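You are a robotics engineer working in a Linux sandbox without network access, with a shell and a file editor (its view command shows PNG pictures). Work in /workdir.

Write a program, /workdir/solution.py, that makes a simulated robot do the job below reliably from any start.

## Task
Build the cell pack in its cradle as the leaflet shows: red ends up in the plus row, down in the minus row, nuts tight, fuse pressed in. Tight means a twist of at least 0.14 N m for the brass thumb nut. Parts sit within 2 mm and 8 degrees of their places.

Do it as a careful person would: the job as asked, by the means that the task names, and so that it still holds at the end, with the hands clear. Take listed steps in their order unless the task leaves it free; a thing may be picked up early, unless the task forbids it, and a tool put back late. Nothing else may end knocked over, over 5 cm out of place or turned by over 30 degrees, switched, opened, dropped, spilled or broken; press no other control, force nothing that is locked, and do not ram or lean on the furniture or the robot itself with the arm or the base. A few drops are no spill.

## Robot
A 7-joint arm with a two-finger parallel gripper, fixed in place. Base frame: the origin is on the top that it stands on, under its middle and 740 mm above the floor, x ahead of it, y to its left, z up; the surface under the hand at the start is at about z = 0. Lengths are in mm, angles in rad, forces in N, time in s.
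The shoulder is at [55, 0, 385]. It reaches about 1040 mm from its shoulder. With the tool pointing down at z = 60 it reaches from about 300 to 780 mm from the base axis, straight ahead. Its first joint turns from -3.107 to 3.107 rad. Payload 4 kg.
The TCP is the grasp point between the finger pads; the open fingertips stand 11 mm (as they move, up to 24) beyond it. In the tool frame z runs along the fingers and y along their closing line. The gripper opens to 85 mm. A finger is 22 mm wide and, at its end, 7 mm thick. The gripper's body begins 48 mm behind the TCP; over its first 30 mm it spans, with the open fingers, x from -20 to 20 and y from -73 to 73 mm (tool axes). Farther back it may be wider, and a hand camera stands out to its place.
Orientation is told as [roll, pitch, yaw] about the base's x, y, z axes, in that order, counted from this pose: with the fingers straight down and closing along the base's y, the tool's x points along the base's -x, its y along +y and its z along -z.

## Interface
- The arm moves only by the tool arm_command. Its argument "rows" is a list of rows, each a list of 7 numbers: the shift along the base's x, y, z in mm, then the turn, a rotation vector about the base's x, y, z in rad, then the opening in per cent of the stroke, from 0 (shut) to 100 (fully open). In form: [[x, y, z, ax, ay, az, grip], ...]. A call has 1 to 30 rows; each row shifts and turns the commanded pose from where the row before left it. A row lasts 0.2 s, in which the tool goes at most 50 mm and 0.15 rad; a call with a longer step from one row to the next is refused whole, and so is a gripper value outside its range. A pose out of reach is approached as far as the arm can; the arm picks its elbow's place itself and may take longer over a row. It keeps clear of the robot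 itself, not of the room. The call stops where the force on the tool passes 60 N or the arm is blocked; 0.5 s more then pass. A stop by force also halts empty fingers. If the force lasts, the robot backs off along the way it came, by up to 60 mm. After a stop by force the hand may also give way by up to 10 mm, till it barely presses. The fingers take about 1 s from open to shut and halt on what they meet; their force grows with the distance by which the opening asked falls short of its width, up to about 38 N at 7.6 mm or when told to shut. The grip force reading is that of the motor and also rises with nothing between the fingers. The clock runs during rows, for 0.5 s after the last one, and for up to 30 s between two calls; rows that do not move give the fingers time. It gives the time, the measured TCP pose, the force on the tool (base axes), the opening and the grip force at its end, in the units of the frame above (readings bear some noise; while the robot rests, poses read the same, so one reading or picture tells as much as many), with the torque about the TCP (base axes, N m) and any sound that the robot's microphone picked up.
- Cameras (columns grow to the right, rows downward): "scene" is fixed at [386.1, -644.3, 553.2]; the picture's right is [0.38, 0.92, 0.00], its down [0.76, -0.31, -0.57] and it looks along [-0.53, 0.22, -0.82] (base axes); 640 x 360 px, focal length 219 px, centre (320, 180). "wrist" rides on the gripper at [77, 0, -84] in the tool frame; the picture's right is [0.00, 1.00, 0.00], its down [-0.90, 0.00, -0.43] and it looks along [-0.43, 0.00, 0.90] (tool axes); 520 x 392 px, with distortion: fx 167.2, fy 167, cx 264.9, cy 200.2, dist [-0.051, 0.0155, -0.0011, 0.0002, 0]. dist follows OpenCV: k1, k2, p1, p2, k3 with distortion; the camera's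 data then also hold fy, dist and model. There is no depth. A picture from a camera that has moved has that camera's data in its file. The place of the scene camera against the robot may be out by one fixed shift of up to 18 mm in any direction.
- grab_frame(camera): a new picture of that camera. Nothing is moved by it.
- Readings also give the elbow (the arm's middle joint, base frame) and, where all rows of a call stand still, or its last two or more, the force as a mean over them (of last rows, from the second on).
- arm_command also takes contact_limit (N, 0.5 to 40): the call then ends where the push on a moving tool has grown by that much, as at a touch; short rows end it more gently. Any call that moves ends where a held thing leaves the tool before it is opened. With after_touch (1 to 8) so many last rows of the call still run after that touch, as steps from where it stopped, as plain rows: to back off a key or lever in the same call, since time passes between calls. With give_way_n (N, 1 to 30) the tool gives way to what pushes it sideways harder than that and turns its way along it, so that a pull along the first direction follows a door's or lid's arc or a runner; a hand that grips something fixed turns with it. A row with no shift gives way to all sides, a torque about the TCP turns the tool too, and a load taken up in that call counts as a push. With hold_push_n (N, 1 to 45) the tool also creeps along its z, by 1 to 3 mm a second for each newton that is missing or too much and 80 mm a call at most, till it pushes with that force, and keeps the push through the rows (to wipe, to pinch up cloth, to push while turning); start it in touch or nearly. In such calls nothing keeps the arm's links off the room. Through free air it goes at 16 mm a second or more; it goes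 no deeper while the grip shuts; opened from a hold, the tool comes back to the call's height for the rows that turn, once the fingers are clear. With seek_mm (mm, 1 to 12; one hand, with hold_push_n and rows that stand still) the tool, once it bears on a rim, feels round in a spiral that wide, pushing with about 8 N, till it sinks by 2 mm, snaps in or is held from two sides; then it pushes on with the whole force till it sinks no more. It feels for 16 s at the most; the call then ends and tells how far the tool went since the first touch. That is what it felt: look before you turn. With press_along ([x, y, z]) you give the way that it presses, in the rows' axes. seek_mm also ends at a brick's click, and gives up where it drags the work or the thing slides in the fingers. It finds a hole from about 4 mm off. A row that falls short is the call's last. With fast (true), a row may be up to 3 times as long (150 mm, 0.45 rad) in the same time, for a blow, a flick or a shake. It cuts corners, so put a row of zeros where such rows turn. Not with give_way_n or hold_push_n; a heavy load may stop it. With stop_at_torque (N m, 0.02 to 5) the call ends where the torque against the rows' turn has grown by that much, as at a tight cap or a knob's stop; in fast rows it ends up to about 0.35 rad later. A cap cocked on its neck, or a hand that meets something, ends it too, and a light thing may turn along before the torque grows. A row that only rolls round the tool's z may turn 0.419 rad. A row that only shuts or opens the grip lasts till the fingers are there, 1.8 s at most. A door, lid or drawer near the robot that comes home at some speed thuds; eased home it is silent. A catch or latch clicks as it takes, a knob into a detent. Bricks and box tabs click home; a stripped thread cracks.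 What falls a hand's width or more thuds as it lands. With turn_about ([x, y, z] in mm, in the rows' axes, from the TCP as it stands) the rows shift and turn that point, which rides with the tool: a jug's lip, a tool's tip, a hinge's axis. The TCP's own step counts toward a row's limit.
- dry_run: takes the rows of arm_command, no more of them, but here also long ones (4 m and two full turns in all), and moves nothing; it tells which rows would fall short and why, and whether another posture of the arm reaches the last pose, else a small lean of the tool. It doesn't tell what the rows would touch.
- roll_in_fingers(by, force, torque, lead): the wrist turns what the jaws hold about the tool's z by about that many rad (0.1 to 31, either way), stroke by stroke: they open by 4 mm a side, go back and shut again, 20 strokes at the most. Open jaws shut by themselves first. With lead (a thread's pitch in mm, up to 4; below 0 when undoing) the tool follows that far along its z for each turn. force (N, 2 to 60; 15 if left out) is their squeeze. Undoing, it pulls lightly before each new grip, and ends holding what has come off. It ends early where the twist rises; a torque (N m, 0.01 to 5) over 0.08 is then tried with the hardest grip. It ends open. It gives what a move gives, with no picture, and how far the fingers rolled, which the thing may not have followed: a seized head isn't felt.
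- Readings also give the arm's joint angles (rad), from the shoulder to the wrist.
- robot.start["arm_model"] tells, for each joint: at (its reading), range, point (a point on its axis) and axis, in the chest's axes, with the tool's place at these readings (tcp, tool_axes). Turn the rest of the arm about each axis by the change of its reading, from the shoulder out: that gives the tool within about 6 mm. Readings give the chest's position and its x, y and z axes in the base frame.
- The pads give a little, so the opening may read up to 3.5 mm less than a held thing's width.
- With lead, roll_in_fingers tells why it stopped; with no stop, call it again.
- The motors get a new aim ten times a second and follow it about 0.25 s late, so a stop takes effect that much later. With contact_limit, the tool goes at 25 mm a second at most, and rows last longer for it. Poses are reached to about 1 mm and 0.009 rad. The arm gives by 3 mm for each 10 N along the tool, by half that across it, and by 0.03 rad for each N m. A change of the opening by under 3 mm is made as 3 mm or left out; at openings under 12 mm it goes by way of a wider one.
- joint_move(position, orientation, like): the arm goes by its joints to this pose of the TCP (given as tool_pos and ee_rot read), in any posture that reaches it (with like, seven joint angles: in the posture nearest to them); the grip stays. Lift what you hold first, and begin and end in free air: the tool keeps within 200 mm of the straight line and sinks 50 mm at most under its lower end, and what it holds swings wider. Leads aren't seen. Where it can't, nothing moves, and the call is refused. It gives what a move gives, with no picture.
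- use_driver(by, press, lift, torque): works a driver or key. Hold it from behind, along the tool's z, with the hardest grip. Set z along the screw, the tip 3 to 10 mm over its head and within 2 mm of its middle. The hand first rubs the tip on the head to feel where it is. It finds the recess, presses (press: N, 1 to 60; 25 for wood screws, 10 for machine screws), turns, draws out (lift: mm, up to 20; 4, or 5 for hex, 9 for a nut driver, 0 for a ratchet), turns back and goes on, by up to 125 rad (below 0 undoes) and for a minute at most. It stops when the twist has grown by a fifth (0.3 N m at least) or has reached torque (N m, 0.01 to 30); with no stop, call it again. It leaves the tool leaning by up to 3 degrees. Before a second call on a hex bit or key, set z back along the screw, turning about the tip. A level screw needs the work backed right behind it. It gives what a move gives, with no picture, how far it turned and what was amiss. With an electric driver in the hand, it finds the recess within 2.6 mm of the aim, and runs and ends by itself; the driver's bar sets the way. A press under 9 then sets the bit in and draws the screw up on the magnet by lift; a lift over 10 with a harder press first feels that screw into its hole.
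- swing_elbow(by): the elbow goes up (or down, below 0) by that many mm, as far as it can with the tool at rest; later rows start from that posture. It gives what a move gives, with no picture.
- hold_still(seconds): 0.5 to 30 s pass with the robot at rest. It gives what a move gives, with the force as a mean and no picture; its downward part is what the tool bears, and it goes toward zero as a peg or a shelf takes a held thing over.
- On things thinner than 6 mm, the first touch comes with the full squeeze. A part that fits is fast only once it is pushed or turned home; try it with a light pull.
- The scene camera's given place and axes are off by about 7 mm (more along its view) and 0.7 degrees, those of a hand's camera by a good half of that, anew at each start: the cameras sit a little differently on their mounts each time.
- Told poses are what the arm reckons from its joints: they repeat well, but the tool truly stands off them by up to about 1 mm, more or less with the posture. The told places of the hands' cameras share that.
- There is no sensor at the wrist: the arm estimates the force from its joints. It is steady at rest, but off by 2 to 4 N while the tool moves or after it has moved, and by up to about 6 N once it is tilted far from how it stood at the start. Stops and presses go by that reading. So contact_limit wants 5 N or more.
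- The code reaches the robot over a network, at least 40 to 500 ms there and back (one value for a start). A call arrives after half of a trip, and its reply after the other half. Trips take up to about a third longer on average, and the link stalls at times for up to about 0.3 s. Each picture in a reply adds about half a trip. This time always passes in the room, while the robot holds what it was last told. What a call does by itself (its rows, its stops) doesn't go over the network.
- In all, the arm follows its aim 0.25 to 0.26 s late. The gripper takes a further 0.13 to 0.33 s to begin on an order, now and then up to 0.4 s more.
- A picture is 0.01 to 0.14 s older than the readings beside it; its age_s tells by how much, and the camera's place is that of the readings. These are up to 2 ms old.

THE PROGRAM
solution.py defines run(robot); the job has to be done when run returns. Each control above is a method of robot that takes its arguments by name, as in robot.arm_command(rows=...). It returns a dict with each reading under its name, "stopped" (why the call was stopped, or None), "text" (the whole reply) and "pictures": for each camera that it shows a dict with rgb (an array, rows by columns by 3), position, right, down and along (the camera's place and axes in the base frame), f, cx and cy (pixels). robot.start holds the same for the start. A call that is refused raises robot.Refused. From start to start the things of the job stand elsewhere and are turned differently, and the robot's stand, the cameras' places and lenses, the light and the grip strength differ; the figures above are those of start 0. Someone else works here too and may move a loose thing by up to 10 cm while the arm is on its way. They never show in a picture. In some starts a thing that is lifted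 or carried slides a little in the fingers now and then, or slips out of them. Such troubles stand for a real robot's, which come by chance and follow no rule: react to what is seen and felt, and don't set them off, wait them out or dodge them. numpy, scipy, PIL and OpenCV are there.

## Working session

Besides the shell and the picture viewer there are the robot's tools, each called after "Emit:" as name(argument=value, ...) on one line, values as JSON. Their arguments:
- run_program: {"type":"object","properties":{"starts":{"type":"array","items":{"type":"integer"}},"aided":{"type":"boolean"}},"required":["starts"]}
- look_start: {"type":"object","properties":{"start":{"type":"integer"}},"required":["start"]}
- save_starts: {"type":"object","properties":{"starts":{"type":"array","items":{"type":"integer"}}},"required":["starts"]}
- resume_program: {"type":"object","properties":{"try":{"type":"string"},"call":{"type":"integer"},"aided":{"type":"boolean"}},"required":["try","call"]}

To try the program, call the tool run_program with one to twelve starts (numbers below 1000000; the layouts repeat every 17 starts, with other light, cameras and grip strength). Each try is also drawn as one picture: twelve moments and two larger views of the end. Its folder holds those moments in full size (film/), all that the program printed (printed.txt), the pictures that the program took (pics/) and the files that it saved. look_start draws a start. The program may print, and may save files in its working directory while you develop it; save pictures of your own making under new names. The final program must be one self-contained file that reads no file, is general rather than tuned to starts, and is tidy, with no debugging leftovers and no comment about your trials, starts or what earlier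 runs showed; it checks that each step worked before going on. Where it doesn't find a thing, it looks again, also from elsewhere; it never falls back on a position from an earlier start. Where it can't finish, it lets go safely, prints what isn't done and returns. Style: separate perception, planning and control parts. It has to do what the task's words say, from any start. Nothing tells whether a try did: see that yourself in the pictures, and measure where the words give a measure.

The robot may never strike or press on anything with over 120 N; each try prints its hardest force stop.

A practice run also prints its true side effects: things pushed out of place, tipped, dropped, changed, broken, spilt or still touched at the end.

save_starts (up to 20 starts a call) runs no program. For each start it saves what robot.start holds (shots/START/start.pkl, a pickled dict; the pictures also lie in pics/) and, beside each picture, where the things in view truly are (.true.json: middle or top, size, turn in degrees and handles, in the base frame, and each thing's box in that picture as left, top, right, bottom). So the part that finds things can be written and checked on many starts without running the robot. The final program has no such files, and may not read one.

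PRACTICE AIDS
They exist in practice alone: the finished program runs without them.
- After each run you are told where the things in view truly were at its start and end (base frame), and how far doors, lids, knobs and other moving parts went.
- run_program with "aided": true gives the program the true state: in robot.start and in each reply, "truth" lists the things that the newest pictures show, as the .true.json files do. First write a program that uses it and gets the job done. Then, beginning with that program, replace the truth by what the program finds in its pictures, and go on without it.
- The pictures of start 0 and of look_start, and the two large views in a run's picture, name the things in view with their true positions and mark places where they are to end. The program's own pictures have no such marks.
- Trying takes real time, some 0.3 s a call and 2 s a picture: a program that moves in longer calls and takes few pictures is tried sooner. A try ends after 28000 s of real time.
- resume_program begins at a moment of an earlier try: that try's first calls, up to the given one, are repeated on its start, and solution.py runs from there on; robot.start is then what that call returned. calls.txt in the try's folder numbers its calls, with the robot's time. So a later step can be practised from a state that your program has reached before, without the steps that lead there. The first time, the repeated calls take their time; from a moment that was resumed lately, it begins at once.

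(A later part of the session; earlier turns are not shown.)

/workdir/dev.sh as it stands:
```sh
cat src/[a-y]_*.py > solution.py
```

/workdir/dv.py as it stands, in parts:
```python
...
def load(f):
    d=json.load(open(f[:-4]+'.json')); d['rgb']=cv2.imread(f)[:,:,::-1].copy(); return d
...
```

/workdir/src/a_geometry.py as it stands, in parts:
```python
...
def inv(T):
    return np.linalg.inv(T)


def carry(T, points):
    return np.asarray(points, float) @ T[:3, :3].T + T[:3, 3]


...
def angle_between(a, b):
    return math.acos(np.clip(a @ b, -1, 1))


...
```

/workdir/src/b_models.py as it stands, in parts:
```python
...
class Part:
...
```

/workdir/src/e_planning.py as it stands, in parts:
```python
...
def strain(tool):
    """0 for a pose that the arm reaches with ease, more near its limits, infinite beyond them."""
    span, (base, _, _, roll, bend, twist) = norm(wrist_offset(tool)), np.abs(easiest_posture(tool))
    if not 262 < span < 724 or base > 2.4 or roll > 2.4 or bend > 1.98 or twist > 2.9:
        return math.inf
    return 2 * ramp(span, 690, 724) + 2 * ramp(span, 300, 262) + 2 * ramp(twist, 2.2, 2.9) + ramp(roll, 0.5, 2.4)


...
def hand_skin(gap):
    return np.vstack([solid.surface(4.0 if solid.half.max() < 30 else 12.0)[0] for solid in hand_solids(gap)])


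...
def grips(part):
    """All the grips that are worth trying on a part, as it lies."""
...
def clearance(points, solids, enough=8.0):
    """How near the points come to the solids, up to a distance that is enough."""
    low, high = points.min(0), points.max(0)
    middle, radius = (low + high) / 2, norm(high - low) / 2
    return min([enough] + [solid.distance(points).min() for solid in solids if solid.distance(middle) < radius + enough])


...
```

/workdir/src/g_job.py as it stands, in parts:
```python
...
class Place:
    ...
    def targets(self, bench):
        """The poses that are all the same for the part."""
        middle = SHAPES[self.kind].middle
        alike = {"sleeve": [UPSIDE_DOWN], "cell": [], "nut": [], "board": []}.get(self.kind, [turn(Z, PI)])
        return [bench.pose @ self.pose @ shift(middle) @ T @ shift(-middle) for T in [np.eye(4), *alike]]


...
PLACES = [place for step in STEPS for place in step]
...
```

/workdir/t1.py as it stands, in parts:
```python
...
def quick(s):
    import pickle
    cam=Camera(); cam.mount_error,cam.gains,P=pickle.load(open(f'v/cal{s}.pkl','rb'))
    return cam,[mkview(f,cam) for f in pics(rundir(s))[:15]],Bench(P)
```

```bash
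cd /workdir && cat src/c_perception.py
```

```text
# =============================================================================
# Perception
# =============================================================================

HUES = {"red": (358, 13), "copper": (25, 10), "brass": (38, 8), "yellow": (52, 9),
        "green": (145, 20), "teal": (184, 17), "blue": (222, 16)}
BOARD_RGB = np.array([113.0, 118.0, 127.0])
PROFILE_STEP = 0.5


def ramp(value, low, high):
    return np.clip((value - low) / (high - low), 0, 1)


class Camera:
    """What is learnt about the hand camera: the error of its mount and its colour cast."""

    def __init__(self):
        self.mount_error = np.eye(4)
        self.gains = np.ones(3)


class View:
    """A picture of the hand camera."""

    def __init__(self, picture, camera, tool, gap):
        self.camera, self.raw, self.tool, self.gap = camera, picture["rgb"], tool, gap
        axes = np.array([picture[name] for name in ("right", "down", "along")], float).T
        self.told = shift(picture["position"]) @ turn(Rotation.from_matrix(axes).as_rotvec())
        self.focal = np.array([picture["f"], picture.get("fy", picture["f"])])
        self.centre = np.array([picture["cx"], picture["cy"]])
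        self.distortion = picture.get("dist", np.zeros(5))
        self.hand = [solid.at(tool) for solid in hand_solids(round(gap))[:-2]]
        self.cache = {}

    @property
    def pose(self):
        return self.told @ self.camera.mount_error

    @property
    def eye(self):
        return self.pose[:3, 3]

    def project(self, points):
        pose = self.pose
        local = (points - pose[:3, 3]) @ pose[:3, :3]
        depth = np.maximum(local[..., 2], 0.3 * norm(local))
        x, y = local[..., 0] / depth, local[..., 1] / depth
        k1, k2, p1, p2, k3 = self.distortion
        r2 = x * x + y * y
        gain = 1 + r2 * (k1 + r2 * (k2 + r2 * k3))
        bent = [x * gain + 2 * p1 * x * y + p2 * (r2 + 2 * x * x), y * gain + p1 * (r2 + 2 * y * y) + 2 * p2 * x * y]
        return np.stack(bent, -1) * self.focal + self.centre

    def within(self, pixels):
        height, width = self.raw.shape[:2]
        return ((pixels > 4) & (pixels < (width - 4, height - 4))).all(-1)

    def sees(self, points, solids=()):
        """Which points are in the picture and hidden neither by the hand nor by the solids."""
        seen = self.within(self.project(points))
        if not seen.any():
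            return seen
        eye, middle = self.eye, points.mean(0)
        spread, sight = norm(points - middle).max(), middle - eye
        for solid in self.hand + list(solids):
            offset = solid.pose[:3, 3] - eye
            aside = norm(offset - sight * np.clip(offset @ sight / (sight @ sight), 0, 1))
            if aside < spread + norm(solid.half):
                seen &= ~solid.hides(eye, points)
        return seen

    def free_of_hand(self):
        """1 for the pixels in which the hand doesn't show, else 0."""
        mask = np.ones(self.raw.shape[:2], np.float32)
        for solid in self.hand:
            pixels = self.project(solid.surface(10.0)[0]).astype(np.int32)
            cv2.fillConvexPoly(mask, cv2.convexHull(pixels), 0)
        return mask

    def image(self, colour=None):
        """The picture without its cast, or how well each pixel fits a colour (0 to 1)."""
        key = (colour, *self.camera.gains)
        if key not in self.cache:
            self.cache[key] = (self.raw * self.camera.gains if colour is None else self.match(colour)).astype(np.float32)
        return self.cache[key]

    def match(self, colour):
        hue, saturation, value = cv2.split(cv2.cvtColor(self.image(), cv2.COLOR_RGB2HSV))
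        if colour == "white":
            return ramp(value, 60, 190) * ramp(saturation, 0.4, 0.25)
        if colour == "bore":
            around = cv2.morphologyEx(value, cv2.MORPH_CLOSE, np.ones((15, 15)))
            return ramp(value / (around + 1), 0.8, 0.4)
        if colour == "beige":
            warmth = self.image() @ np.float32(CONTRASTS["yellow"]) / (value + 1)
            return ramp(warmth, 0.03, 0.07) * ramp(saturation, 0.3, 0.2) * ramp(value, 25, 45)
        middle, width = HUES[colour]
        off = np.abs((hue - middle + 180) % 360 - 180)
        return ramp(off, 1.3 * width, 0.7 * width) * ramp(saturation, 0.2, 0.4) * ramp(value * saturation, 6, 16)

    def sample(self, pixels, colour=None):
        """Values of image(colour) at a table of pixels."""
        return cv2.remap(self.image(colour), pixels.astype(np.float32), None, cv2.INTER_LINEAR,
                         borderMode=cv2.BORDER_REPLICATE)


def balance_colours(camera, views, bench=None):
    """Take the cast out, by the work board's grey or, before that is found, by the whole picture."""
    colours = []
    for view in views:
        if bench is None:
            colours.append(view.raw[:220:4, ::4].reshape(-1, 3) * BOARD_RGB / BOARD_RGB.mean())
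        else:
            spots = carry(bench.pose, [(x, y, BOARD_TOP) for x in range(-330, 331, 20) for y in range(-90, 191, 20)])
            pixels = view.project(spots[view.sees(spots, bench.fixtures())]).astype(int)
            colours.append(view.raw[pixels[:, 1], pixels[:, 0]])
    colours = np.vstack(colours) + 1.0
    level = colours.mean(1, keepdims=True)
    camera.gains = BOARD_RGB / (np.median(colours / level, 0) * np.median(level))


# ---- fitting the edges of a shape to pictures -------------------------------

@dataclass
class Matches:
    """Model edge points, and how far from each the picture's edge lies."""
    points: np.ndarray
    slopes: np.ndarray      # pixels across the edge for each mm that the point moves
    misses: np.ndarray
    strengths: np.ndarray

    def weights(self, scale):
        found = self.strengths > 2.5
        typical = np.median(self.strengths[found]) if found.any() else 1.0
        return found * ramp(self.strengths / typical, 0.15, 0.7) / (1 + (self.misses / scale) ** 2) ** 2

    def rows(self, about):
        """How the misses shrink with a shift and with a turn about a point."""
        return np.hstack([self.slopes, np.cross(self.points - about, self.slopes)])

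    def hits(self):
        return (np.abs(self.misses) < 0.9) & (self.strengths > 4)


def visible_edges(view, shape, pose, solids):
    edges = shape.edges_seen_from(carry(inv(pose), view.eye))
    own = [solid.at(pose) for solid in shape.solids]
    seen = view.sees(carry(pose, edges[0]), [*solids, *own]) if len(edges[0]) else []
    return [column[seen] for column in edges]


def match_edges(view, edges, pose, reach):
    """Search up to `reach` pixels across each model edge for the step in colour."""
    points, contrast = carry(pose, edges[0]), edges[3]
    pixels = view.project(points)
    motion = np.stack([view.project(points + 0.1 * axis) - pixels for axis in (X, Y, Z)], -1) / 0.1
    along, outward = (dot(motion, (v @ pose[:3, :3].T)[:, None]) for v in edges[1:3])
    across = unit(along[:, ::-1] * (1, -1))
    across *= np.sign(dot(across, outward))[:, None]
    steps = np.arange(-round(reach / PROFILE_STEP) - 4, round(reach / PROFILE_STEP) + 5) * PROFILE_STEP
    profile = view.sample(pixels[:, None] + steps[:, None] * across[:, None])
    fall = (profile[:, :-4] + 1.5 * profile[:, 1:-3] - 1.5 * profile[:, 3:-1] - profile[:, 4:]) / 3.5
    steps = steps[2:-2]
    fall = np.where(contrast.any(1)[:, None], dot(fall, contrast[:, None]), norm(fall) / math.sqrt(3))
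    inner = fall[:, 1:-1]
    peaks = (inner >= fall[:, :-2]) & (inner > fall[:, 2:])
    best = (inner * peaks * np.exp(-0.5 * (steps[1:-1] / reach) ** 2)).argmax(1)
    index = np.arange(len(points))
    a, b, c = (fall[index, best + k] for k in range(3))
    misses = steps[best + 1] + PROFILE_STEP * np.clip(0.5 * (a - c) / np.minimum(a - 2 * b + c, -1e-6), -1, 1)
    return Matches(points, dot(motion.transpose(0, 2, 1), across[:, None]), misses, b * peaks[index, best])


def fit_pose(views, shape, pose, spread, solids=(), axes=np.eye(3), reaches=(4, 3, 2, 1.5, 1.5), about=None):
    """Move a shape till its edges lie on those in the views.

    `spread` tells how far the pose may be off, along and about the given axes.
    Returns the pose and the share of the visible edge points that were found.
    """
    about = shape.middle if about is None else about
    frame = np.kron(np.eye(2), axes) * np.asarray(spread, float)
    total, hits = np.zeros(6), []
    for count, reach in enumerate(reaches):
        if count % 2 == 0:
            edges = [(view, visible_edges(view, shape, pose, solids)) for view in views]
        pivot = carry(pose, about)
        lhs, rhs, hits = np.eye(6), -total, []
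        for view, seen in edges:
            if len(seen[0]):
                matches = match_edges(view, seen, pose, reach)
                rows = matches.rows(pivot) @ frame
                weights = matches.weights(reach / 1.5 if reach > 1.5 else 0.7) / 0.6 ** 2
                lhs = lhs + rows.T @ (rows * weights[:, None])
                rhs = rhs + rows.T @ (matches.misses * weights)
                hits.extend(matches.hits())
        step = np.linalg.solve(lhs, rhs)
        total += step
        pose = moved(pose, *np.split(frame @ step, 2), about=pivot)
    return pose, sum(hits) / max(len(hits), 15)


def colour_share(views, shape, pose, solids=()):
    """How well the pictures show each of the shape's colours where it should be (0 to 1)."""
    shares, weights = [], []
    hiding = [*solids, *[solid.at(pose) for solid in shape.solids]]
    for colour, points, normals in shape.colours:
        points, normals, values = carry(pose, points), normals @ pose[:3, :3].T, []
        for view in views:
            facing = points[dot(unit(view.eye - points), normals) > 0.35]
            facing = facing[view.sees(facing, hiding)] if len(facing) else facing
            if len(facing):
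                values.extend(view.sample(view.project(facing)[None], colour)[0])
        if values:
            shares.append(max(np.mean(values), 0.02))
            weights.append(min(len(values), 12))
    return math.exp(np.average(np.log(shares), weights=weights)) if shares else 0.0


# ---- the cradle and the camera's mount --------------------------------------

def plane_grid(frame, xs, ys, z, step):
    """A table of points on a level plane of a frame."""
    x, y = np.meshgrid(np.arange(*xs, step), np.arange(*ys, step))
    return carry(frame, np.stack([x, y, np.full(x.shape, float(z))], -1))


def best_peaks(score, count, radius):
    """The highest places (row, column) of a table, at least `radius` cells apart."""
    score, places = score.copy(), []
    for _ in range(count):
        row, column = np.unravel_index(score.argmax(), score.shape)
        places.append((row, column))
        cv2.circle(score, (int(column), int(row)), int(radius), -9.0, -1)
    return places


def cradle_guesses(view, count=3, step=3.0):
    """Bench poses at which two red and two blue marks show on a dark block, the best first."""
    points = plane_grid(shift(view.eye * (1, 1, 0)), (-480, 480), (-480, 480), CRADLE_TOP, step)
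    pixels = view.project(points)
    seen = view.within(pixels).astype(np.float32)
    rgb = view.sample(pixels)
    level = rgb.mean(-1)
    red, blue = (np.tanh(3 * cv2.GaussianBlur(ramp(rgb @ np.float32(CONTRASTS[c]), 8, 35) * seen, (0, 0), 1.1))
                 for c in ("red", "blue"))
    dark = cv2.blur(ramp(level, 110, 55) * ramp(np.ptp(rgb, axis=-1), 30, 15) * seen, (3, 3))
    plain = ramp(np.ptp(rgb, axis=-1), 40, 20)
    pattern = [(red, (-57, -19.5)), (red, (57, -19.5)), (blue, (-57, 18.5)), (blue, (57, 18.5))]
    pattern += [(dark, (x, 0)) for x in (-35, -12, 12, 35)] + [(plain, (x, 52)) for x in (-40, 40)]
    yaws = np.arange(0, 2 * PI, 0.04)
    scores = []
    for yaw in yaws:
        layers = [np.roll(layer, -np.round(carry(turn(Z, yaw), (*spot, 0))[1::-1] / step).astype(int), (0, 1))
                  for layer, spot in pattern]
        scores.append(np.prod([0.2 + layer for layer in layers[:4]], 0) * (0.1 + np.mean(layers[4:8], 0)) * (1 + np.mean(layers[8:], 0)))
    scores = np.array(scores, np.float32)
    scores += (np.roll(scores, 1, 0) + np.roll(scores, -1, 0)) / 2
    score = scores.max(0) / 2
    return [shift(points[place] * (1, 1, 0)) @ turn(Z, yaws[scores[(slice(None), *place)].argmax()])
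            for place in best_peaks(score, count, 10) if score[place] > 0.15]


def locate_cradle(view):
    """The bench pose that one picture shows and the share of the marks' edges found, or None."""
    fits = [fit_pose([view], CRADLE, guess, (5, 5, 6, 0, 0, 0.04), reaches=(5, 4, 3, 2, 1.5, 1.5)) for guess in cradle_guesses(view)]
    pose, share = max(fits, key=lambda fit: fit[1], default=(None, 0))
    return (moved(pose, -pose[2, 3] * Z), share) if share > 0.5 else None


def centre_mount(camera, first, second):
    """Take most of the mount's error out by two views from opposite sides. Returns the bench pose or None."""
    fits = [locate_cradle(view) for view in (first, second)]
    if None in fits:
        return None
    miss = (fits[1][0] - fits[0][0])[:3, 3] / 2
    camera.mount_error = camera.mount_error @ shift(miss @ first.pose[:3, :3])
    return moved(fits[0][0], miss)


def calibrate(camera, views, bench):
    """Fit the camera's mount and the bench pose to the cradle's marks. Returns the share of edges found."""
    spread = np.array([5, 5, 5, 0.008, 0.008, 0.008, 30, 30, 0.2])
    total, hits = np.zeros(9), []
    for reach in (8, 8, 6, 4, 3, 2, 1.5, 1.5):
        lhs, rhs, hits = np.eye(9), -total, []
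        for view in views:
            edges = visible_edges(view, CRADLE, bench.pose, bench.solids())
            if not len(edges[0]):
                continue
            matches = match_edges(view, edges, bench.pose, reach)
            of_mount = -matches.rows(view.eye) @ np.kron(np.eye(2), view.pose[:3, :3])
            rows = np.hstack([of_mount, matches.rows(bench.pose[:3, 3])[:, [0, 1, 5]]]) * spread
            weights = matches.weights(reach / 2)
            lhs = lhs + rows.T @ (rows * weights[:, None])
            rhs = rhs + rows.T @ (matches.misses * weights)
            hits.extend(matches.hits())
        step = np.linalg.solve(lhs, rhs)
        total += step
        step = step * spread
        camera.mount_error = camera.mount_error @ shift(step[:3]) @ turn(step[3:6])
        bench.pose = moved(bench.pose, (*step[6:8], 0), step[8] * Z)
    return np.mean(hits) if hits else 0.0
```

```bash
cd /workdir && cat src/d_finding.py; cat t1.py ov.py mont.py ds.py
```

```text
# ---- finding the loose parts ------------------------------------------------

class Scan:
    """The colours in the space above the bench, as far as several views agree on them."""
    STEP, MARGIN = 2.0, 50

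    def __init__(self, views, bench):
        self.views = [(view, view.free_of_hand()) for view in views]
        self.ground = plane_grid(bench.pose, SEARCH_X, SEARCH_Y, 0, self.STEP)
        self.ground[..., 2] = bench.floor(self.ground)
        self.sights, self.layers = {}, {}

    def sight(self, height):
        """For each view: where a layer lies in it, and how much the view counts there."""
        if height not in self.sights:
            points = self.ground + height * Z
            self.sights[height] = []
            for view, free in self.views:
                pixels = view.project(points).astype(np.float32)
                weight = cv2.remap(free, pixels, None, cv2.INTER_NEAREST) / norm(points - view.eye)
                weight *= ~ROBOT_BASE[0].hides(view.eye, points.reshape(-1, 3)).reshape(weight.shape)
                self.sights[height].append((view, pixels, weight.astype(np.float32)))
        return self.sights[height]

    def layer(self, colour, height):
        if (colour, height) not in self.layers:
            total = sum(view.sample(pixels, colour) * weight for view, pixels, weight in self.sight(height))
            mean = total / (sum(weight for _, _, weight in self.sight(height)) + 1e-3)
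            self.layers[colour, height] = np.pad(mean, self.MARGIN)
        return self.layers[colour, height]

    def mean(self, colour, points):
        """The mean of a colour over a pattern of points, for every place of the pattern."""
        rows, columns = self.ground.shape[:2]
        total = np.zeros((rows, columns), np.float32)
        for x, y, height in points:
            i, j = (self.MARGIN + round(v / self.STEP) for v in (y, x))
            total += self.layer(colour, 6 * int(height / 6) + 2)[i:i + rows, j:j + columns]
        return total / len(points)


class Rest:
    """One way in which a kind of part lies on a level floor, and its pattern of colours."""

    def __init__(self, kind, tilt=np.eye(4), yaw_span=0.0, raised=0.0):
        self.kind, shape = kind, SHAPES[kind]
        self.pose = shift(*-carry(tilt, shape.middle)[:2], raised - carry(tilt, shape.skin)[:, 2].min()) @ tilt
        self.yaws = np.arange(0, yaw_span or 1e-3, min(0.4, 5 / shape.radius))
        self.pattern = [(solid.colour, *self.probes(shape, solid)) for solid in shape.solids if solid.colour]
        if kind == "cell" and tilt[2, 2] < -0.5:
            del self.pattern[1]     # a rack may hide the red end
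        if tilt[2, 2] > 0.5:
            for colour, points in shape.marks:
                self.pattern.append((colour, carry(self.pose, points), carry(self.pose, ring(6) * 6 + points[0])))

    def probes(self, shape, solid):
        """Points within a solid, where its colour should show, and beside it, where it should not."""
        pick = np.random.default_rng(0).permutation
        inside = Solid(solid.pose, np.maximum(solid.half - 2.5, 0.1), solid.round).surface(4.0)[0]
        for centre, radius in shape.holes:
            inside = inside[norm((inside - centre)[:, :2 if radius > 9 else 3]) > radius]
        placed = solid.at(self.pose)
        points, normals = placed.surface(4.0)
        beside = pick((points + 6 * normals)[np.abs(normals[:, 2]) < 0.3])[:16]
        beside[:, 2] = placed.pose[2, 3]
        openings = [carry(self.pose, centre) for centre, radius in shape.holes if radius > 9]
        return pick(carry(self.pose, inside))[:28], np.array([*beside, *openings, *openings])

    def score(self, scan, yaw):
        spin = turn(Z, yaw)
        scores = [scan.mean(colour, carry(spin, inside)) - scan.mean(colour, carry(spin, beside))
                  for colour, inside, beside in self.pattern]
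        return np.prod(np.maximum(scores, 0), 0) ** (1 / len(scores))

    def guesses(self, scan, bench, count):
        scores = np.array([self.score(scan, yaw) for yaw in self.yaws])
        score, poses = scores.max(0), []
        for row, column in best_peaks(score, count, 6):
            if score[row, column] > max(0.1, 0.4 * score.max()):
                spin = turn(Z, heading(bench.pose[:3, 0]) + self.yaws[scores[:, row, column].argmax()])
                poses.append(shift(scan.ground[row, column]) @ spin @ self.pose)
        return poses


ON_SIDE, UPSIDE_DOWN = turn(X, PI / 2), turn(X, PI)
RESTS = [
    Rest("cell"), Rest("cell", UPSIDE_DOWN), Rest("cell", ON_SIDE, 2 * PI),
    Rest("sleeve"), Rest("sleeve", ON_SIDE, PI), Rest("nut"), Rest("fuse", ON_SIDE, PI),
    Rest("grid", yaw_span=PI, raised=4), Rest("board", yaw_span=2 * PI, raised=4),
    *[Rest(bar, tilt, span, raised) for bar in ("plus bar", "minus bar")
      for tilt, span, raised in ((np.eye(4), PI, 3), (ON_SIDE, 2 * PI, 0))],
]


def nearest_views(views, point, count, solids=()):
    seeing = [view for view in views if view.sees(point[None], solids)[0]]
    return sorted(seeing, key=lambda view: norm(view.eye - point))[:count]


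def blade_gap(views, pose):
    """How much darker the gap between a fuse's blades shows than the blades."""
    spots = carry(pose, [[(x, 0, z) for z in (1.5, 3, 4.5)] for x in (-4.6, 0, 4.6)])
    levels = np.mean([view.sample(view.project(spots)).mean((1, 2)) for view in views], 0)
    return min(levels[0], levels[2]) - levels[1]


def measure(views, part, bench, spread=None):
    """The part as it fits the views best, with a score (0 to 1) for its edges and colours."""
    shape, tilt = part.shape, min(0.15, part.shape.radius / 200)
    near = [solid for solid in bench.solids(without=part) if solid.distance(part.middle) < 250]
    pose, edges = fit_pose(views, shape, part.pose, spread or (4, 4, 4, tilt, tilt, 0.15), near,
                           reaches=(5, 4, 3, 2, 1.5, 1.5))
    if part.kind == "fuse" and views and not spread:
        other_way = pose @ shift((BLADE + FUSE_HEIGHT) * Z) @ turn(Y, PI)
        pose = max(pose, other_way, key=lambda way: blade_gap(views, way))
    return Part(part.kind, pose, math.sqrt(edges * colour_share(views, shape, pose, near)))


def share_in_sight(view, part, bench):
    points = carry(part.pose, part.shape.skin[::7])
    return view.sees(points, bench.solids(without=part)).mean()


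def measure_held(view, held, bench):
    """The part in the fingers (its pose is in the tool frame), and whether it has slid in them."""
    shape, pose = held.shape, view.tool @ held.pose
    grip_point = carry(inv(held.pose), (fingertip(view.gap) - 5) * Z)

    def fit(start, spread, reaches):
        return fit_pose([view], shape, start, spread, bench.solids(), view.tool[:3, :3], reaches, grip_point)
    best, share = fit(pose, (0.6, 0.6, 0.15, 0.003, 0.003, 0.01), (3, 2, 1.5, 1.5))
    slid = max((fit(shift(-drop * Z) @ pose, (1.5, 0.6, 2, 0.01, 0.08, 0.02), (6, 5, 4, 3, 2, 1.5, 1.5))
                for drop in (0, 4, 8, 12)), key=lambda result: result[1])
    if slid[1] > share + 0.12:
        best, share = slid
    return Part(held.kind, inv(view.tool) @ best, share)


def levelled(part, bench):
    """The part level and on the floor, in so far as it is within the error of measuring from that."""
    pose, extents = part.pose, np.ptp(part.shape.skin, axis=0) / 2
    for axis, extent in enumerate(extents):
        direction = pose[:3, axis]
        if abs(direction[2]) * extent < 1.3:
            pose = moved(pose, 0 * Z, swing(direction, unit(direction * (1, 1, 0))), part.middle)
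    skin = carry(pose, part.shape.skin)
    heights = skin[:, 2] - bench.floor(skin)
    above = heights[heights > -4].min(initial=9)
    return Part(part.kind, shift(-above * Z) @ pose if above < 2 else pose, part.score)


def overlaps(part, other):
    """Do two parts claim the same space?"""
    if norm(part.middle - other.middle) > part.shape.radius + other.shape.radius:
        return False
    return any(np.mean(np.min([solid.distance(carry(a.pose, a.shape.skin)) for solid in b.solids()], 0) < 0.5) > 0.2
               for a, b in ((part, other), (other, part)))


def find_parts(views, bench, wanted):
    """The loose parts that the views show: of each kind as many as wanted, or fewer."""
    scan, found = Scan(views, bench), []
    bare = Bench(bench.pose, [], bench.built)
    for rest in RESTS:
        if wanted.get(rest.kind):
            for pose in rest.guesses(scan, bench, wanted[rest.kind] + sum(part.kind == rest.kind for part in bare.built.values()) + 5):
                guess = Part(rest.kind, pose)
                found.append(measure(nearest_views(views, guess.middle, 6), guess, bare))
    for part in found:
        if carry(inv(bench.pose), part.middle)[0] < CABLES_X:
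            part.score *= 0.7
    for part in sorted(found, key=lambda part: -part.score):
        missing = wanted[part.kind] - sum(other.kind == part.kind for other in bare.loose)
        if missing and part.score > 0.4 and not any(overlaps(part, other) for other in bare.parts()):
            bare.loose.append(levelled(part, bench))
    return bare.loose, found
import sys,time,importlib
from ds import *
for _f in sorted(glob.glob('src/[a-x]_*.py')): exec(compile(open(_f).read(),_f,'exec'))
NOM=CAMERA_IN_TOOL@turn(Z,PI/2)
def mkview(f,cam,gap=85):
    d=load(f); A=np.array([d['right'],d['down'],d['along']]).T; T=np.eye(4); T[:3,:3]=Rotation.from_matrix(A).as_matrix(); T[:3,3]=d['position']
    return View(d,cam,T@inv(NOM),gap)
def setup(s,verbose=True):
    cam=Camera(); vs=[mkview(f,cam) for f in pics(rundir(s))[:15]]
    c,yaw=cradle(s); out=[]
    for v in vs[:3] if verbose else vs[2:3]:
        balance_colours(cam,[v]); r=locate_cradle(v)
        out.append(None if r is None else (np.round(r[0][:2,3]-c[:2]).tolist(),round(float(np.degrees(wrap(math.atan2(r[0][1,0],r[0][0,0])-yaw)))),round(float(r[1]),2)))
    b=Bench(r[0]); balance_colours(cam,vs[2:],b)
    b.pose=centre_mount(cam,vs[3],vs[13])
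    sh=calibrate(cam,vs[2:],b)
    if verbose: print(s,out,'cal %.2f'%sh,np.round(b.pose[:2,3]-c[:2],2),'%.4f'%wrap(math.atan2(b.pose[1,0],b.pose[0,0])-yaw),np.round(cam.mount_error[:3,3],1),np.round(rotation_between(np.eye(4),cam.mount_error),4))
    return cam,vs,b
if __name__=='__main__':
    for s in range(17):
        t=time.time(); setup(s)
    print(time.time()-t)
def quick(s):
    import pickle
    cam=Camera(); cam.mount_error,cam.gains,P=pickle.load(open(f'v/cal{s}.pkl','rb'))
    return cam,[mkview(f,cam) for f in pics(rundir(s))[:15]],Bench(P)
from t1 import *
from mont import mont
NAMES={'cell':'pack cell','sleeve':'spacer sleeve','grid':'cell grid','plus bar':'bus bar','minus bar':'bus bar','board':'protection board','nut':'brass thumb nut','fuse':'blade fuse'}
def overlay(v,shape,pose,solids=(),size=None,out=240,draw=True):
    m=carry(pose,shape.middle); u=v.project(m); r=size or np.abs(v.project(carry(pose,shape.skin))-u).max()+8
    k=out/(2*r); M=np.array([[k,0,out/2-k*u[0]],[0,k,out/2-k*u[1]]])
    im=cv2.warpAffine(np.clip(v.image(),0,255).astype(np.uint8)[:,:,::-1].copy(),M,(out,out),flags=cv2.INTER_CUBIC)
    e=visible_edges(v,shape,pose,solids)
    if len(e[0]) and draw:
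        mt=match_edges(v,e,pose,1.5)
        for p,h in zip(v.project(mt.points),mt.hits()):
            cv2.circle(im,tuple(np.round((k*(p-u)+out/2)*4).astype(int)),4,(0,255,0) if h else (255,0,255),-1,cv2.LINE_AA,2)
    return im
import sys,cv2,glob,numpy as np
def mont(files,out,cols=2,s=1.0,box=None,label=True):
    ims=[]
    for f in files:
        im=cv2.imread(f) if isinstance(f,str) else f
        if box: im=im[box[1]:box[3],box[0]:box[2]]
        im=cv2.resize(im,None,fx=s,fy=s,interpolation=cv2.INTER_CUBIC if s>=1 else cv2.INTER_AREA)
        if label and isinstance(f,str): cv2.putText(im,f.split('/')[-1][:-4],(3,14),0,.45,(0,255,255),1)
        ims.append(im)
    h=max(i.shape[0] for i in ims); w=max(i.shape[1] for i in ims)
    ims=[cv2.copyMakeBorder(i,0,h-i.shape[0],0,w-i.shape[1],0) for i in ims]
    while len(ims)%cols: ims.append(ims[0]*0)
    cv2.imwrite(out,np.vstack([np.hstack(ims[i:i+cols]) for i in range(0,len(ims),cols)]))
if __name__=='__main__':
    import argparse
    p=argparse.ArgumentParser(); p.add_argument('f',nargs='+'); p.add_argument('-o',default='v/a.png'); p.add_argument('-c',type=int,default=2); p.add_argument('-s',type=float,default=1); p.add_argument('-b',type=int,nargs=4)
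    a=p.parse_args(); mont(a.f,a.o,a.c,a.s,a.b)
from dv import *
def rundir(s): return (glob.glob(f'runs/00[789]_start{s}'))[0]
def truth(s):
    T={}
    for c in ('scene','wrist'):
        for t in json.load(open(f'shots/{s}/pics/000_{c}.true.json'))['things']: T[(t['name'],tuple(t['centre']))]=t
    return list(T.values())
def cradle(s):
    m=[t for t in truth(s) if t['name']=='protection board'][0]
    yaw=np.radians(m['yaw']+5); return np.array(m['centre'])*[1,1,0]-Rot.from_euler('z',yaw).apply([175,130,0]),yaw
```

View /workdir/start0/pics/000_scene.png

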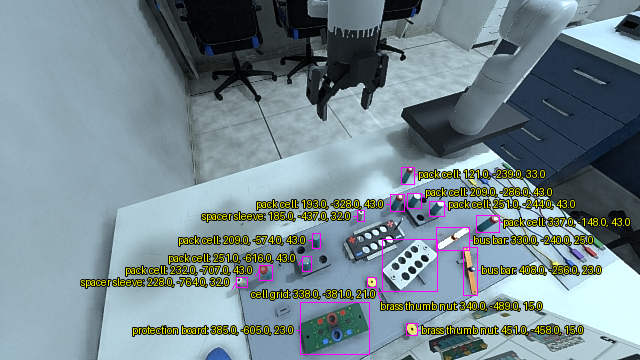

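```bash
cd /workdir && cat > tf.py <<'EOF'
from ov import *
import pickle
s=int(sys.argv[1])
cam,vs,b=quick(s); b.loose=[Part(*p) for p in pickle.load(open(f'v/parts{s}.pkl','rb'))]
fuse=[p for p in b.loose if p.kind=='fuse'][0]; b.loose=[fuse]
for pl in PLACES[:-1]: b.built[pl.name]=Part(pl.kind,pl.targets(b)[0])
print(np.round(fuse.pose,2), np.round(carry(inv(b.pose),fuse.middle)))
solids=b.solids(without=fuse)
np.set_printoptions(precision=2,suppress=True,linewidth=200)
for g in grips(fuse):
    if strain(g.tool)==math.inf: continue
    row=[]
    for t in PLACES[-1].targets(b):
        rel=t@inv(fuse.pose)@g.tool
        sk=carry(rel,hand_skin(round(g.width+4)))
        row.append((round(math.degrees(angle_between(rel[:3,2],-Z))),round(strain(rel),1),round(float(clearance(sk,solids)),1)))
    print(g.width,round(math.degrees(angle_between(g.tool[:3,2],-Z))),'pick clr %.1f own %.1f'%(clearance(carry(g.tool,hand_skin(round(g.opening))),solids),clearance(carry(g.tool,hand_skin(round(g.width)+2)),fuse.solids())),row)
EOF
OMP_NUM_THREADS=1 python3 tf.py 5 | sed 's/np.float64//g' | head -70
```

```text
[[-9.7000e-01  2.0000e-01 -1.3000e-01  6.3475e+02]
 [-1.3000e-01  3.0000e-02  9.9000e-01  1.6746e+02]
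 [ 2.0000e-01  9.8000e-01 -0.0000e+00  1.4470e+01]
 [ 0.0000e+00  0.0000e+00  0.0000e+00  1.0000e+00]] [254. -79.  14.]
19.0 70 pick clr -24.9 own 1.0 [(160, inf, -25.0), (160, inf, -25.0)]
19.0 61 pick clr -18.5 own 1.0 [(150, inf, -25.0), (150, inf, -25.0)]
19.0 51 pick clr -1.5 own 1.0 [(140, inf, -25.0), (140, inf, -25.0)]
19.0 41 pick clr -1.4 own 1.0 [(130, inf, -24.9), (130, inf, -24.9)]
19.0 32 pick clr -1.3 own 1.0 [(120, inf, -25.0), (120, inf, -25.0)]
19.0 23 pick clr -1.2 own 1.0 [(110, inf, -24.9), (110, (0.4), -24.9)]
19.0 15 pick clr -1.2 own 1.0 [(100, inf, -22.5), (100, (0.4), -22.5)]
19.0 12 pick clr -1.2 own 1.0 [(90, inf, -7.3), (90, (0.4), -4.9)]
19.0 15 pick clr -1.2 own 1.0 [(80, inf, -2.7), (80, (0.5), -0.5)]
19.0 23 pick clr -1.2 own 1.0 [(70, (0.0), -3.0), (70, (0.5), -0.4)]
19.0 32 pick clr -1.3 own 1.0 [(60, (0.0), 2.0), (60, (0.6), 2.0)]
19.0 32 pick clr -1.3 own 1.0 [(60, (1.6), 2.0), (60, (0.6), 2.0)]
19.0 23 pick clr -1.2 own 1.0 [(70, (1.5), -3.0), (70, (0.6), -0.4)]
19.0 15 pick clr -1.2 own 1.0 [(80, inf, -2.6), (80, (0.7), -0.5)]
19.0 12 pick clr -1.2 own 1.0 [(90, inf, -2.7), (90, (0.7), 1.5)]
19.0 15 pick clr -1.2 own 1.0 [(100, inf, -2.5), (100, (0.7), 2.4)]
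19.0 23 pick clr -1.2 own 1.0 [(110, inf, -24.4), (110, (0.7), -24.4)]
19.0 32 pick clr -1.3 own 1.0 [(120, inf, -24.8), (120, inf, -24.8)]
19.0 41 pick clr -1.4 own 1.0 [(130, inf, -25.0), (130, inf, -25.0)]
19.0 51 pick clr -1.5 own 1.0 [(140, inf, -24.9), (140, inf, -24.9)]
19.0 61 pick clr -1.6 own 1.0 [(150, inf, -24.8), (150, inf, -24.8)]
19.0 70 pick clr -1.8 own 1.0 [(160, inf, -24.8), (160, inf, -24.8)]
19.0 70 pick clr -24.9 own 1.0 [(160, inf, -24.9), (160, inf, -24.9)]
19.0 61 pick clr -18.5 own 1.0 [(150, inf, -25.0), (150, inf, -25.0)]
19.0 51 pick clr -1.5 own 1.0 [(140, inf, -25.0), (140, inf, -25.0)]
19.0 41 pick clr -1.4 own 1.0 [(130, inf, -25.0), (130, inf, -25.0)]
19.0 32 pick clr -1.3 own 1.0 [(120, inf, -25.0), (120, inf, -25.0)]
19.0 23 pick clr -1.2 own 1.0 [(110, inf, -24.9), (110, (0.4), -24.9)]
19.0 15 pick clr -1.2 own 1.0 [(100, inf, -24.4), (100, (0.4), -24.4)]
19.0 12 pick clr -1.2 own 1.0 [(90, inf, -11.4), (90, (0.4), -11.4)]
19.0 15 pick clr -1.2 own 1.0 [(80, inf, -2.4), (80, (0.5), -0.5)]
19.0 23 pick clr -1.2 own 1.0 [(70, (0.0), -2.8), (70, (0.5), -1.4)]
19.0 32 pick clr -1.3 own 1.0 [(60, (0.0), -1.1), (60, (0.6), -1.1)]
19.0 32 pick clr -1.3 own 1.0 [(60, (1.6), -1.1), (60, (0.6), -1.1)]
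19.0 23 pick clr -1.2 own 1.0 [(70, (1.5), -2.1), (70, (0.6), -1.4)]
19.0 15 pick clr -1.2 own 1.0 [(80, inf, -2.9), (80, (0.7), -0.5)]
19.0 12 pick clr -1.2 own 1.0 [(90, inf, -2.6), (90, (0.7), -0.5)]
19.0 15 pick clr -1.2 own 1.0 [(100, inf, -4.1), (100, (0.7), -4.1)]
19.0 23 pick clr -1.2 own 1.0 [(110, inf, -24.8), (110, (0.7), -24.8)]
19.0 32 pick clr -1.3 own 1.0 [(120, inf, -24.9), (120, inf, -24.9)]
19.0 41 pick clr -1.4 own 1.0 [(130, inf, -24.5), (130, inf, -24.5)]
19.0 51 pick clr -1.5 own 1.0 [(140, inf, -24.9), (140, inf, -24.9)]
19.0 61 pick clr -1.6 own 1.0 [(150, inf, -24.8), (150, inf, -24.8)]
19.0 70 pick clr -1.8 own 1.0 [(160, inf, -24.8), (160, inf, -24.8)]
18.5 28 pick clr 3.6 own 0.8 [(90, inf, -3.8), (90, inf, -3.8)]
18.5 18 pick clr 3.9 own 0.7 [(90, inf, -2.9), (90, (0.7), -2.8)]
18.5 22 pick clr 1.8 own 0.7 [(90, inf, -2.9), (90, (0.4), -2.8)]
18.5 12 pick clr 1.3 own 0.8 [(90, inf, -2.8), (90, (0.4), -2.8)]
18.5 2 pick clr 4.5 own 0.7 [(90, inf, -2.9), (90, (0.6), -2.8)]
18.5 8 pick clr 4.3 own 0.8 [(90, inf, -2.9), (90, (0.5), -2.8)]
18.5 18 pick clr 3.9 own 0.7 [(90, inf, -2.8), (90, (0.5), -2.8)]
18.5 28 pick clr 3.6 own 0.8 [(90, inf, -3.8), (90, inf, -3.8)]
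18.5 38 pick clr 3.2 own 0.7 [(90, inf, -3.9), (90, inf, -13.9)]
18.5 48 pick clr 2.9 own 0.7 [(90, inf, -7.8), (90, inf, -13.9)]
18.5 58 pick clr 2.4 own 0.8 [(90, inf, -7.7), (90, (0.7), -13.9)]
```

```bash
cd /workdir && sh dev.sh && echo "_STOP='fuse'" >> solution.py && python3 -c "
import ast;ast.parse(open('solution.py').read())"
```

```text
(no output)
```

Emit:
run_program(starts=[5,0])

```text
start 5: the program ran to its end; ended at 710 s after 256 calls; force stops 0; side effects: none; picture: runs/012_start5/film.png
truly, at the start (base frame, mm): pack cell middle [269.0, 121.0, 33.0], turned -16.0 degrees; pack cell middle [194.0, 251.0, 43.0], turned 0.0 degrees; pack cell middle [236.0, 209.0, 43.0], turned 0.0 degrees; pack cell middle [82.0, 313.0, 43.0], turned 99.0 degrees; pack cell middle [524.0, 209.0, 43.0], turned 0.0 degrees; pack cell middle [664.0, 286.0, 43.0], turned -68.0 degrees; pack cell middle [499.0, 122.0, 33.0], turned 96.0 degrees; pack cell middle [566.0, 251.0, 43.0], turned 0.0 degrees; spacer sleeve middle [347.0, 137.0, 22.0], turned 99.0 degrees; bus bar middle [160.0, 450.0, 18.0], turned -175.0 degrees; spacer sleeve middle [489.0, 278.0, 32.0], turned -84.0 degrees; bus bar middle [166.0, 339.0, 25.0], turned 67.0 degrees; cell grid middle [400.0, 391.0, 21.0], turned -54.0 degrees; protection board middle [555.0, 385.0, 23.0], turned -5.0 degrees; brass thumb nut middle [401.0, 316.0, 15.0], turned 117.0 degrees; brass thumb nut middle [521.0, 327.0, 15.0], turned 174.0 degrees
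truly, at the end (base frame, mm): pack cell middle [415.0, 241.0, 49.0], turned -43.0 degrees; pack cell middle [369.0, 241.0, 49.0], turned 70.0 degrees; pack cell middle [346.0, 240.0, 49.0], turned 16.0 degrees; pack cell middle [392.0, 241.0, 49.0], turned 125.0 degrees; spacer sleeve middle [438.0, 255.0, 50.0], turned 133.0 degrees; bus bar middle [381.0, 271.0, 89.0], turned 0.0 degrees; cell grid middle [381.0, 256.0, 78.0], turned 180.0 degrees; protection board middle [381.0, 256.0, 90.0], turned 0.0 degrees; brass thumb nut middle [322.0, 266.0, 94.0], turned -159.0 degrees; brass thumb nut middle [439.0, 255.0, 92.0], turned 142.0 degrees; cell holder middle [381.0, 255.0, 53.0], turned 0.0 degrees; cell pack work board middle [380.0, 305.0, 13.0], turned 0.0 degrees; cell pack leaflet middle [380.0, 572.0, 133.0], turned 0.0 degrees

start 0: the program crashed; ended at 273 s after 156 calls; force stops 0; side effects: none; picture: runs/012_start0/film.png
truly, at the start (base frame, mm): pack cell middle [121.0, -239.0, 33.0], turned -112.0 degrees; pack cell middle [251.0, -244.0, 43.0], turned -90.0 degrees; pack cell middle [209.0, -286.0, 43.0], turned -90.0 degrees; pack cell middle [337.0, -148.0, 43.0], turned 77.0 degrees; pack cell middle [209.0, -574.0, 43.0], turned -90.0 degrees; pack cell middle [232.0, -707.0, 43.0], turned -151.0 degrees; pack cell middle [193.0, -328.0, 43.0], turned -166.0 degrees; pack cell middle [251.0, -616.0, 43.0], turned -90.0 degrees; spacer sleeve middle [185.0, -437.0, 32.0], turned -105.0 degrees; bus bar middle [330.0, -240.0, 25.0], turned -85.0 degrees; spacer sleeve middle [228.0, -764.0, 32.0], turned 96.0 degrees; bus bar middle [408.0, -256.0, 23.0], turned 149.0 degrees; cell grid middle [338.0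, -381.0, 21.0], turned -76.0 degrees; protection board middle [385.0, -605.0, 23.0], turned -95.0 degrees; brass thumb nut middle [340.0, -489.0, 15.0], turned 63.0 degrees; brass thumb nut middle [451.0, -458.0, 15.0], turned 97.0 degrees
truly, at the end (base frame, mm): pack cell middle [240.0, -441.0, 49.0], turned -125.0 degrees; pack cell middle [271.0, -442.0, 49.0], turned -91.0 degrees; pack cell middle [271.0, -465.0, 49.0], turned -90.0 degrees; pack cell middle [240.0, -465.0, 49.0], turned 39.0 degrees; pack cell middle [271.0, -396.0, 49.0], turned -73.0 degrees; pack cell middle [240.0, -396.0, 49.0], turned -137.0 degrees; pack cell middle [240.0, -419.0, 49.0], turned -151.0 degrees; pack cell middle [271.0, -419.0, 49.0], turned -78.0 degrees; spacer sleeve middle [255.0, -372.0, 50.0], turned -71.0 degrees; bus bar middle [330.0, -240.0, 25.0], turned -85.0 degrees; spacer sleeve middle [255.0, -488.0, 50.0], turned 82.0 degrees; bus bar middle [408.0, -256.0, 23.0], turned 149.0 degrees; cell grid middle [338.0, -381.0, 21.0], turned -76.0 degrees; protection board middle [385.0, -605.0, 23.0], turned -95.0 degrees; brass thumb nut middle [340.0, -489.0, 15.0], turned 63.0 degrees; brass thumb nut middle [451.0, -458.0, 15.0], turned 97.0 degrees
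Traceback (most recent call last):
  File "solution.py", line 1591, in run
    try: _run(robot)
         ~~~~^^^^^^^
  File "solution.py", line 1503, in run
    job.do_step(places)
    ~~~~~~~~~~~^^^^^^^^
  File "solution.py", line 1485, in do_step
    raise RuntimeError("no plan")
RuntimeError: no plan
```

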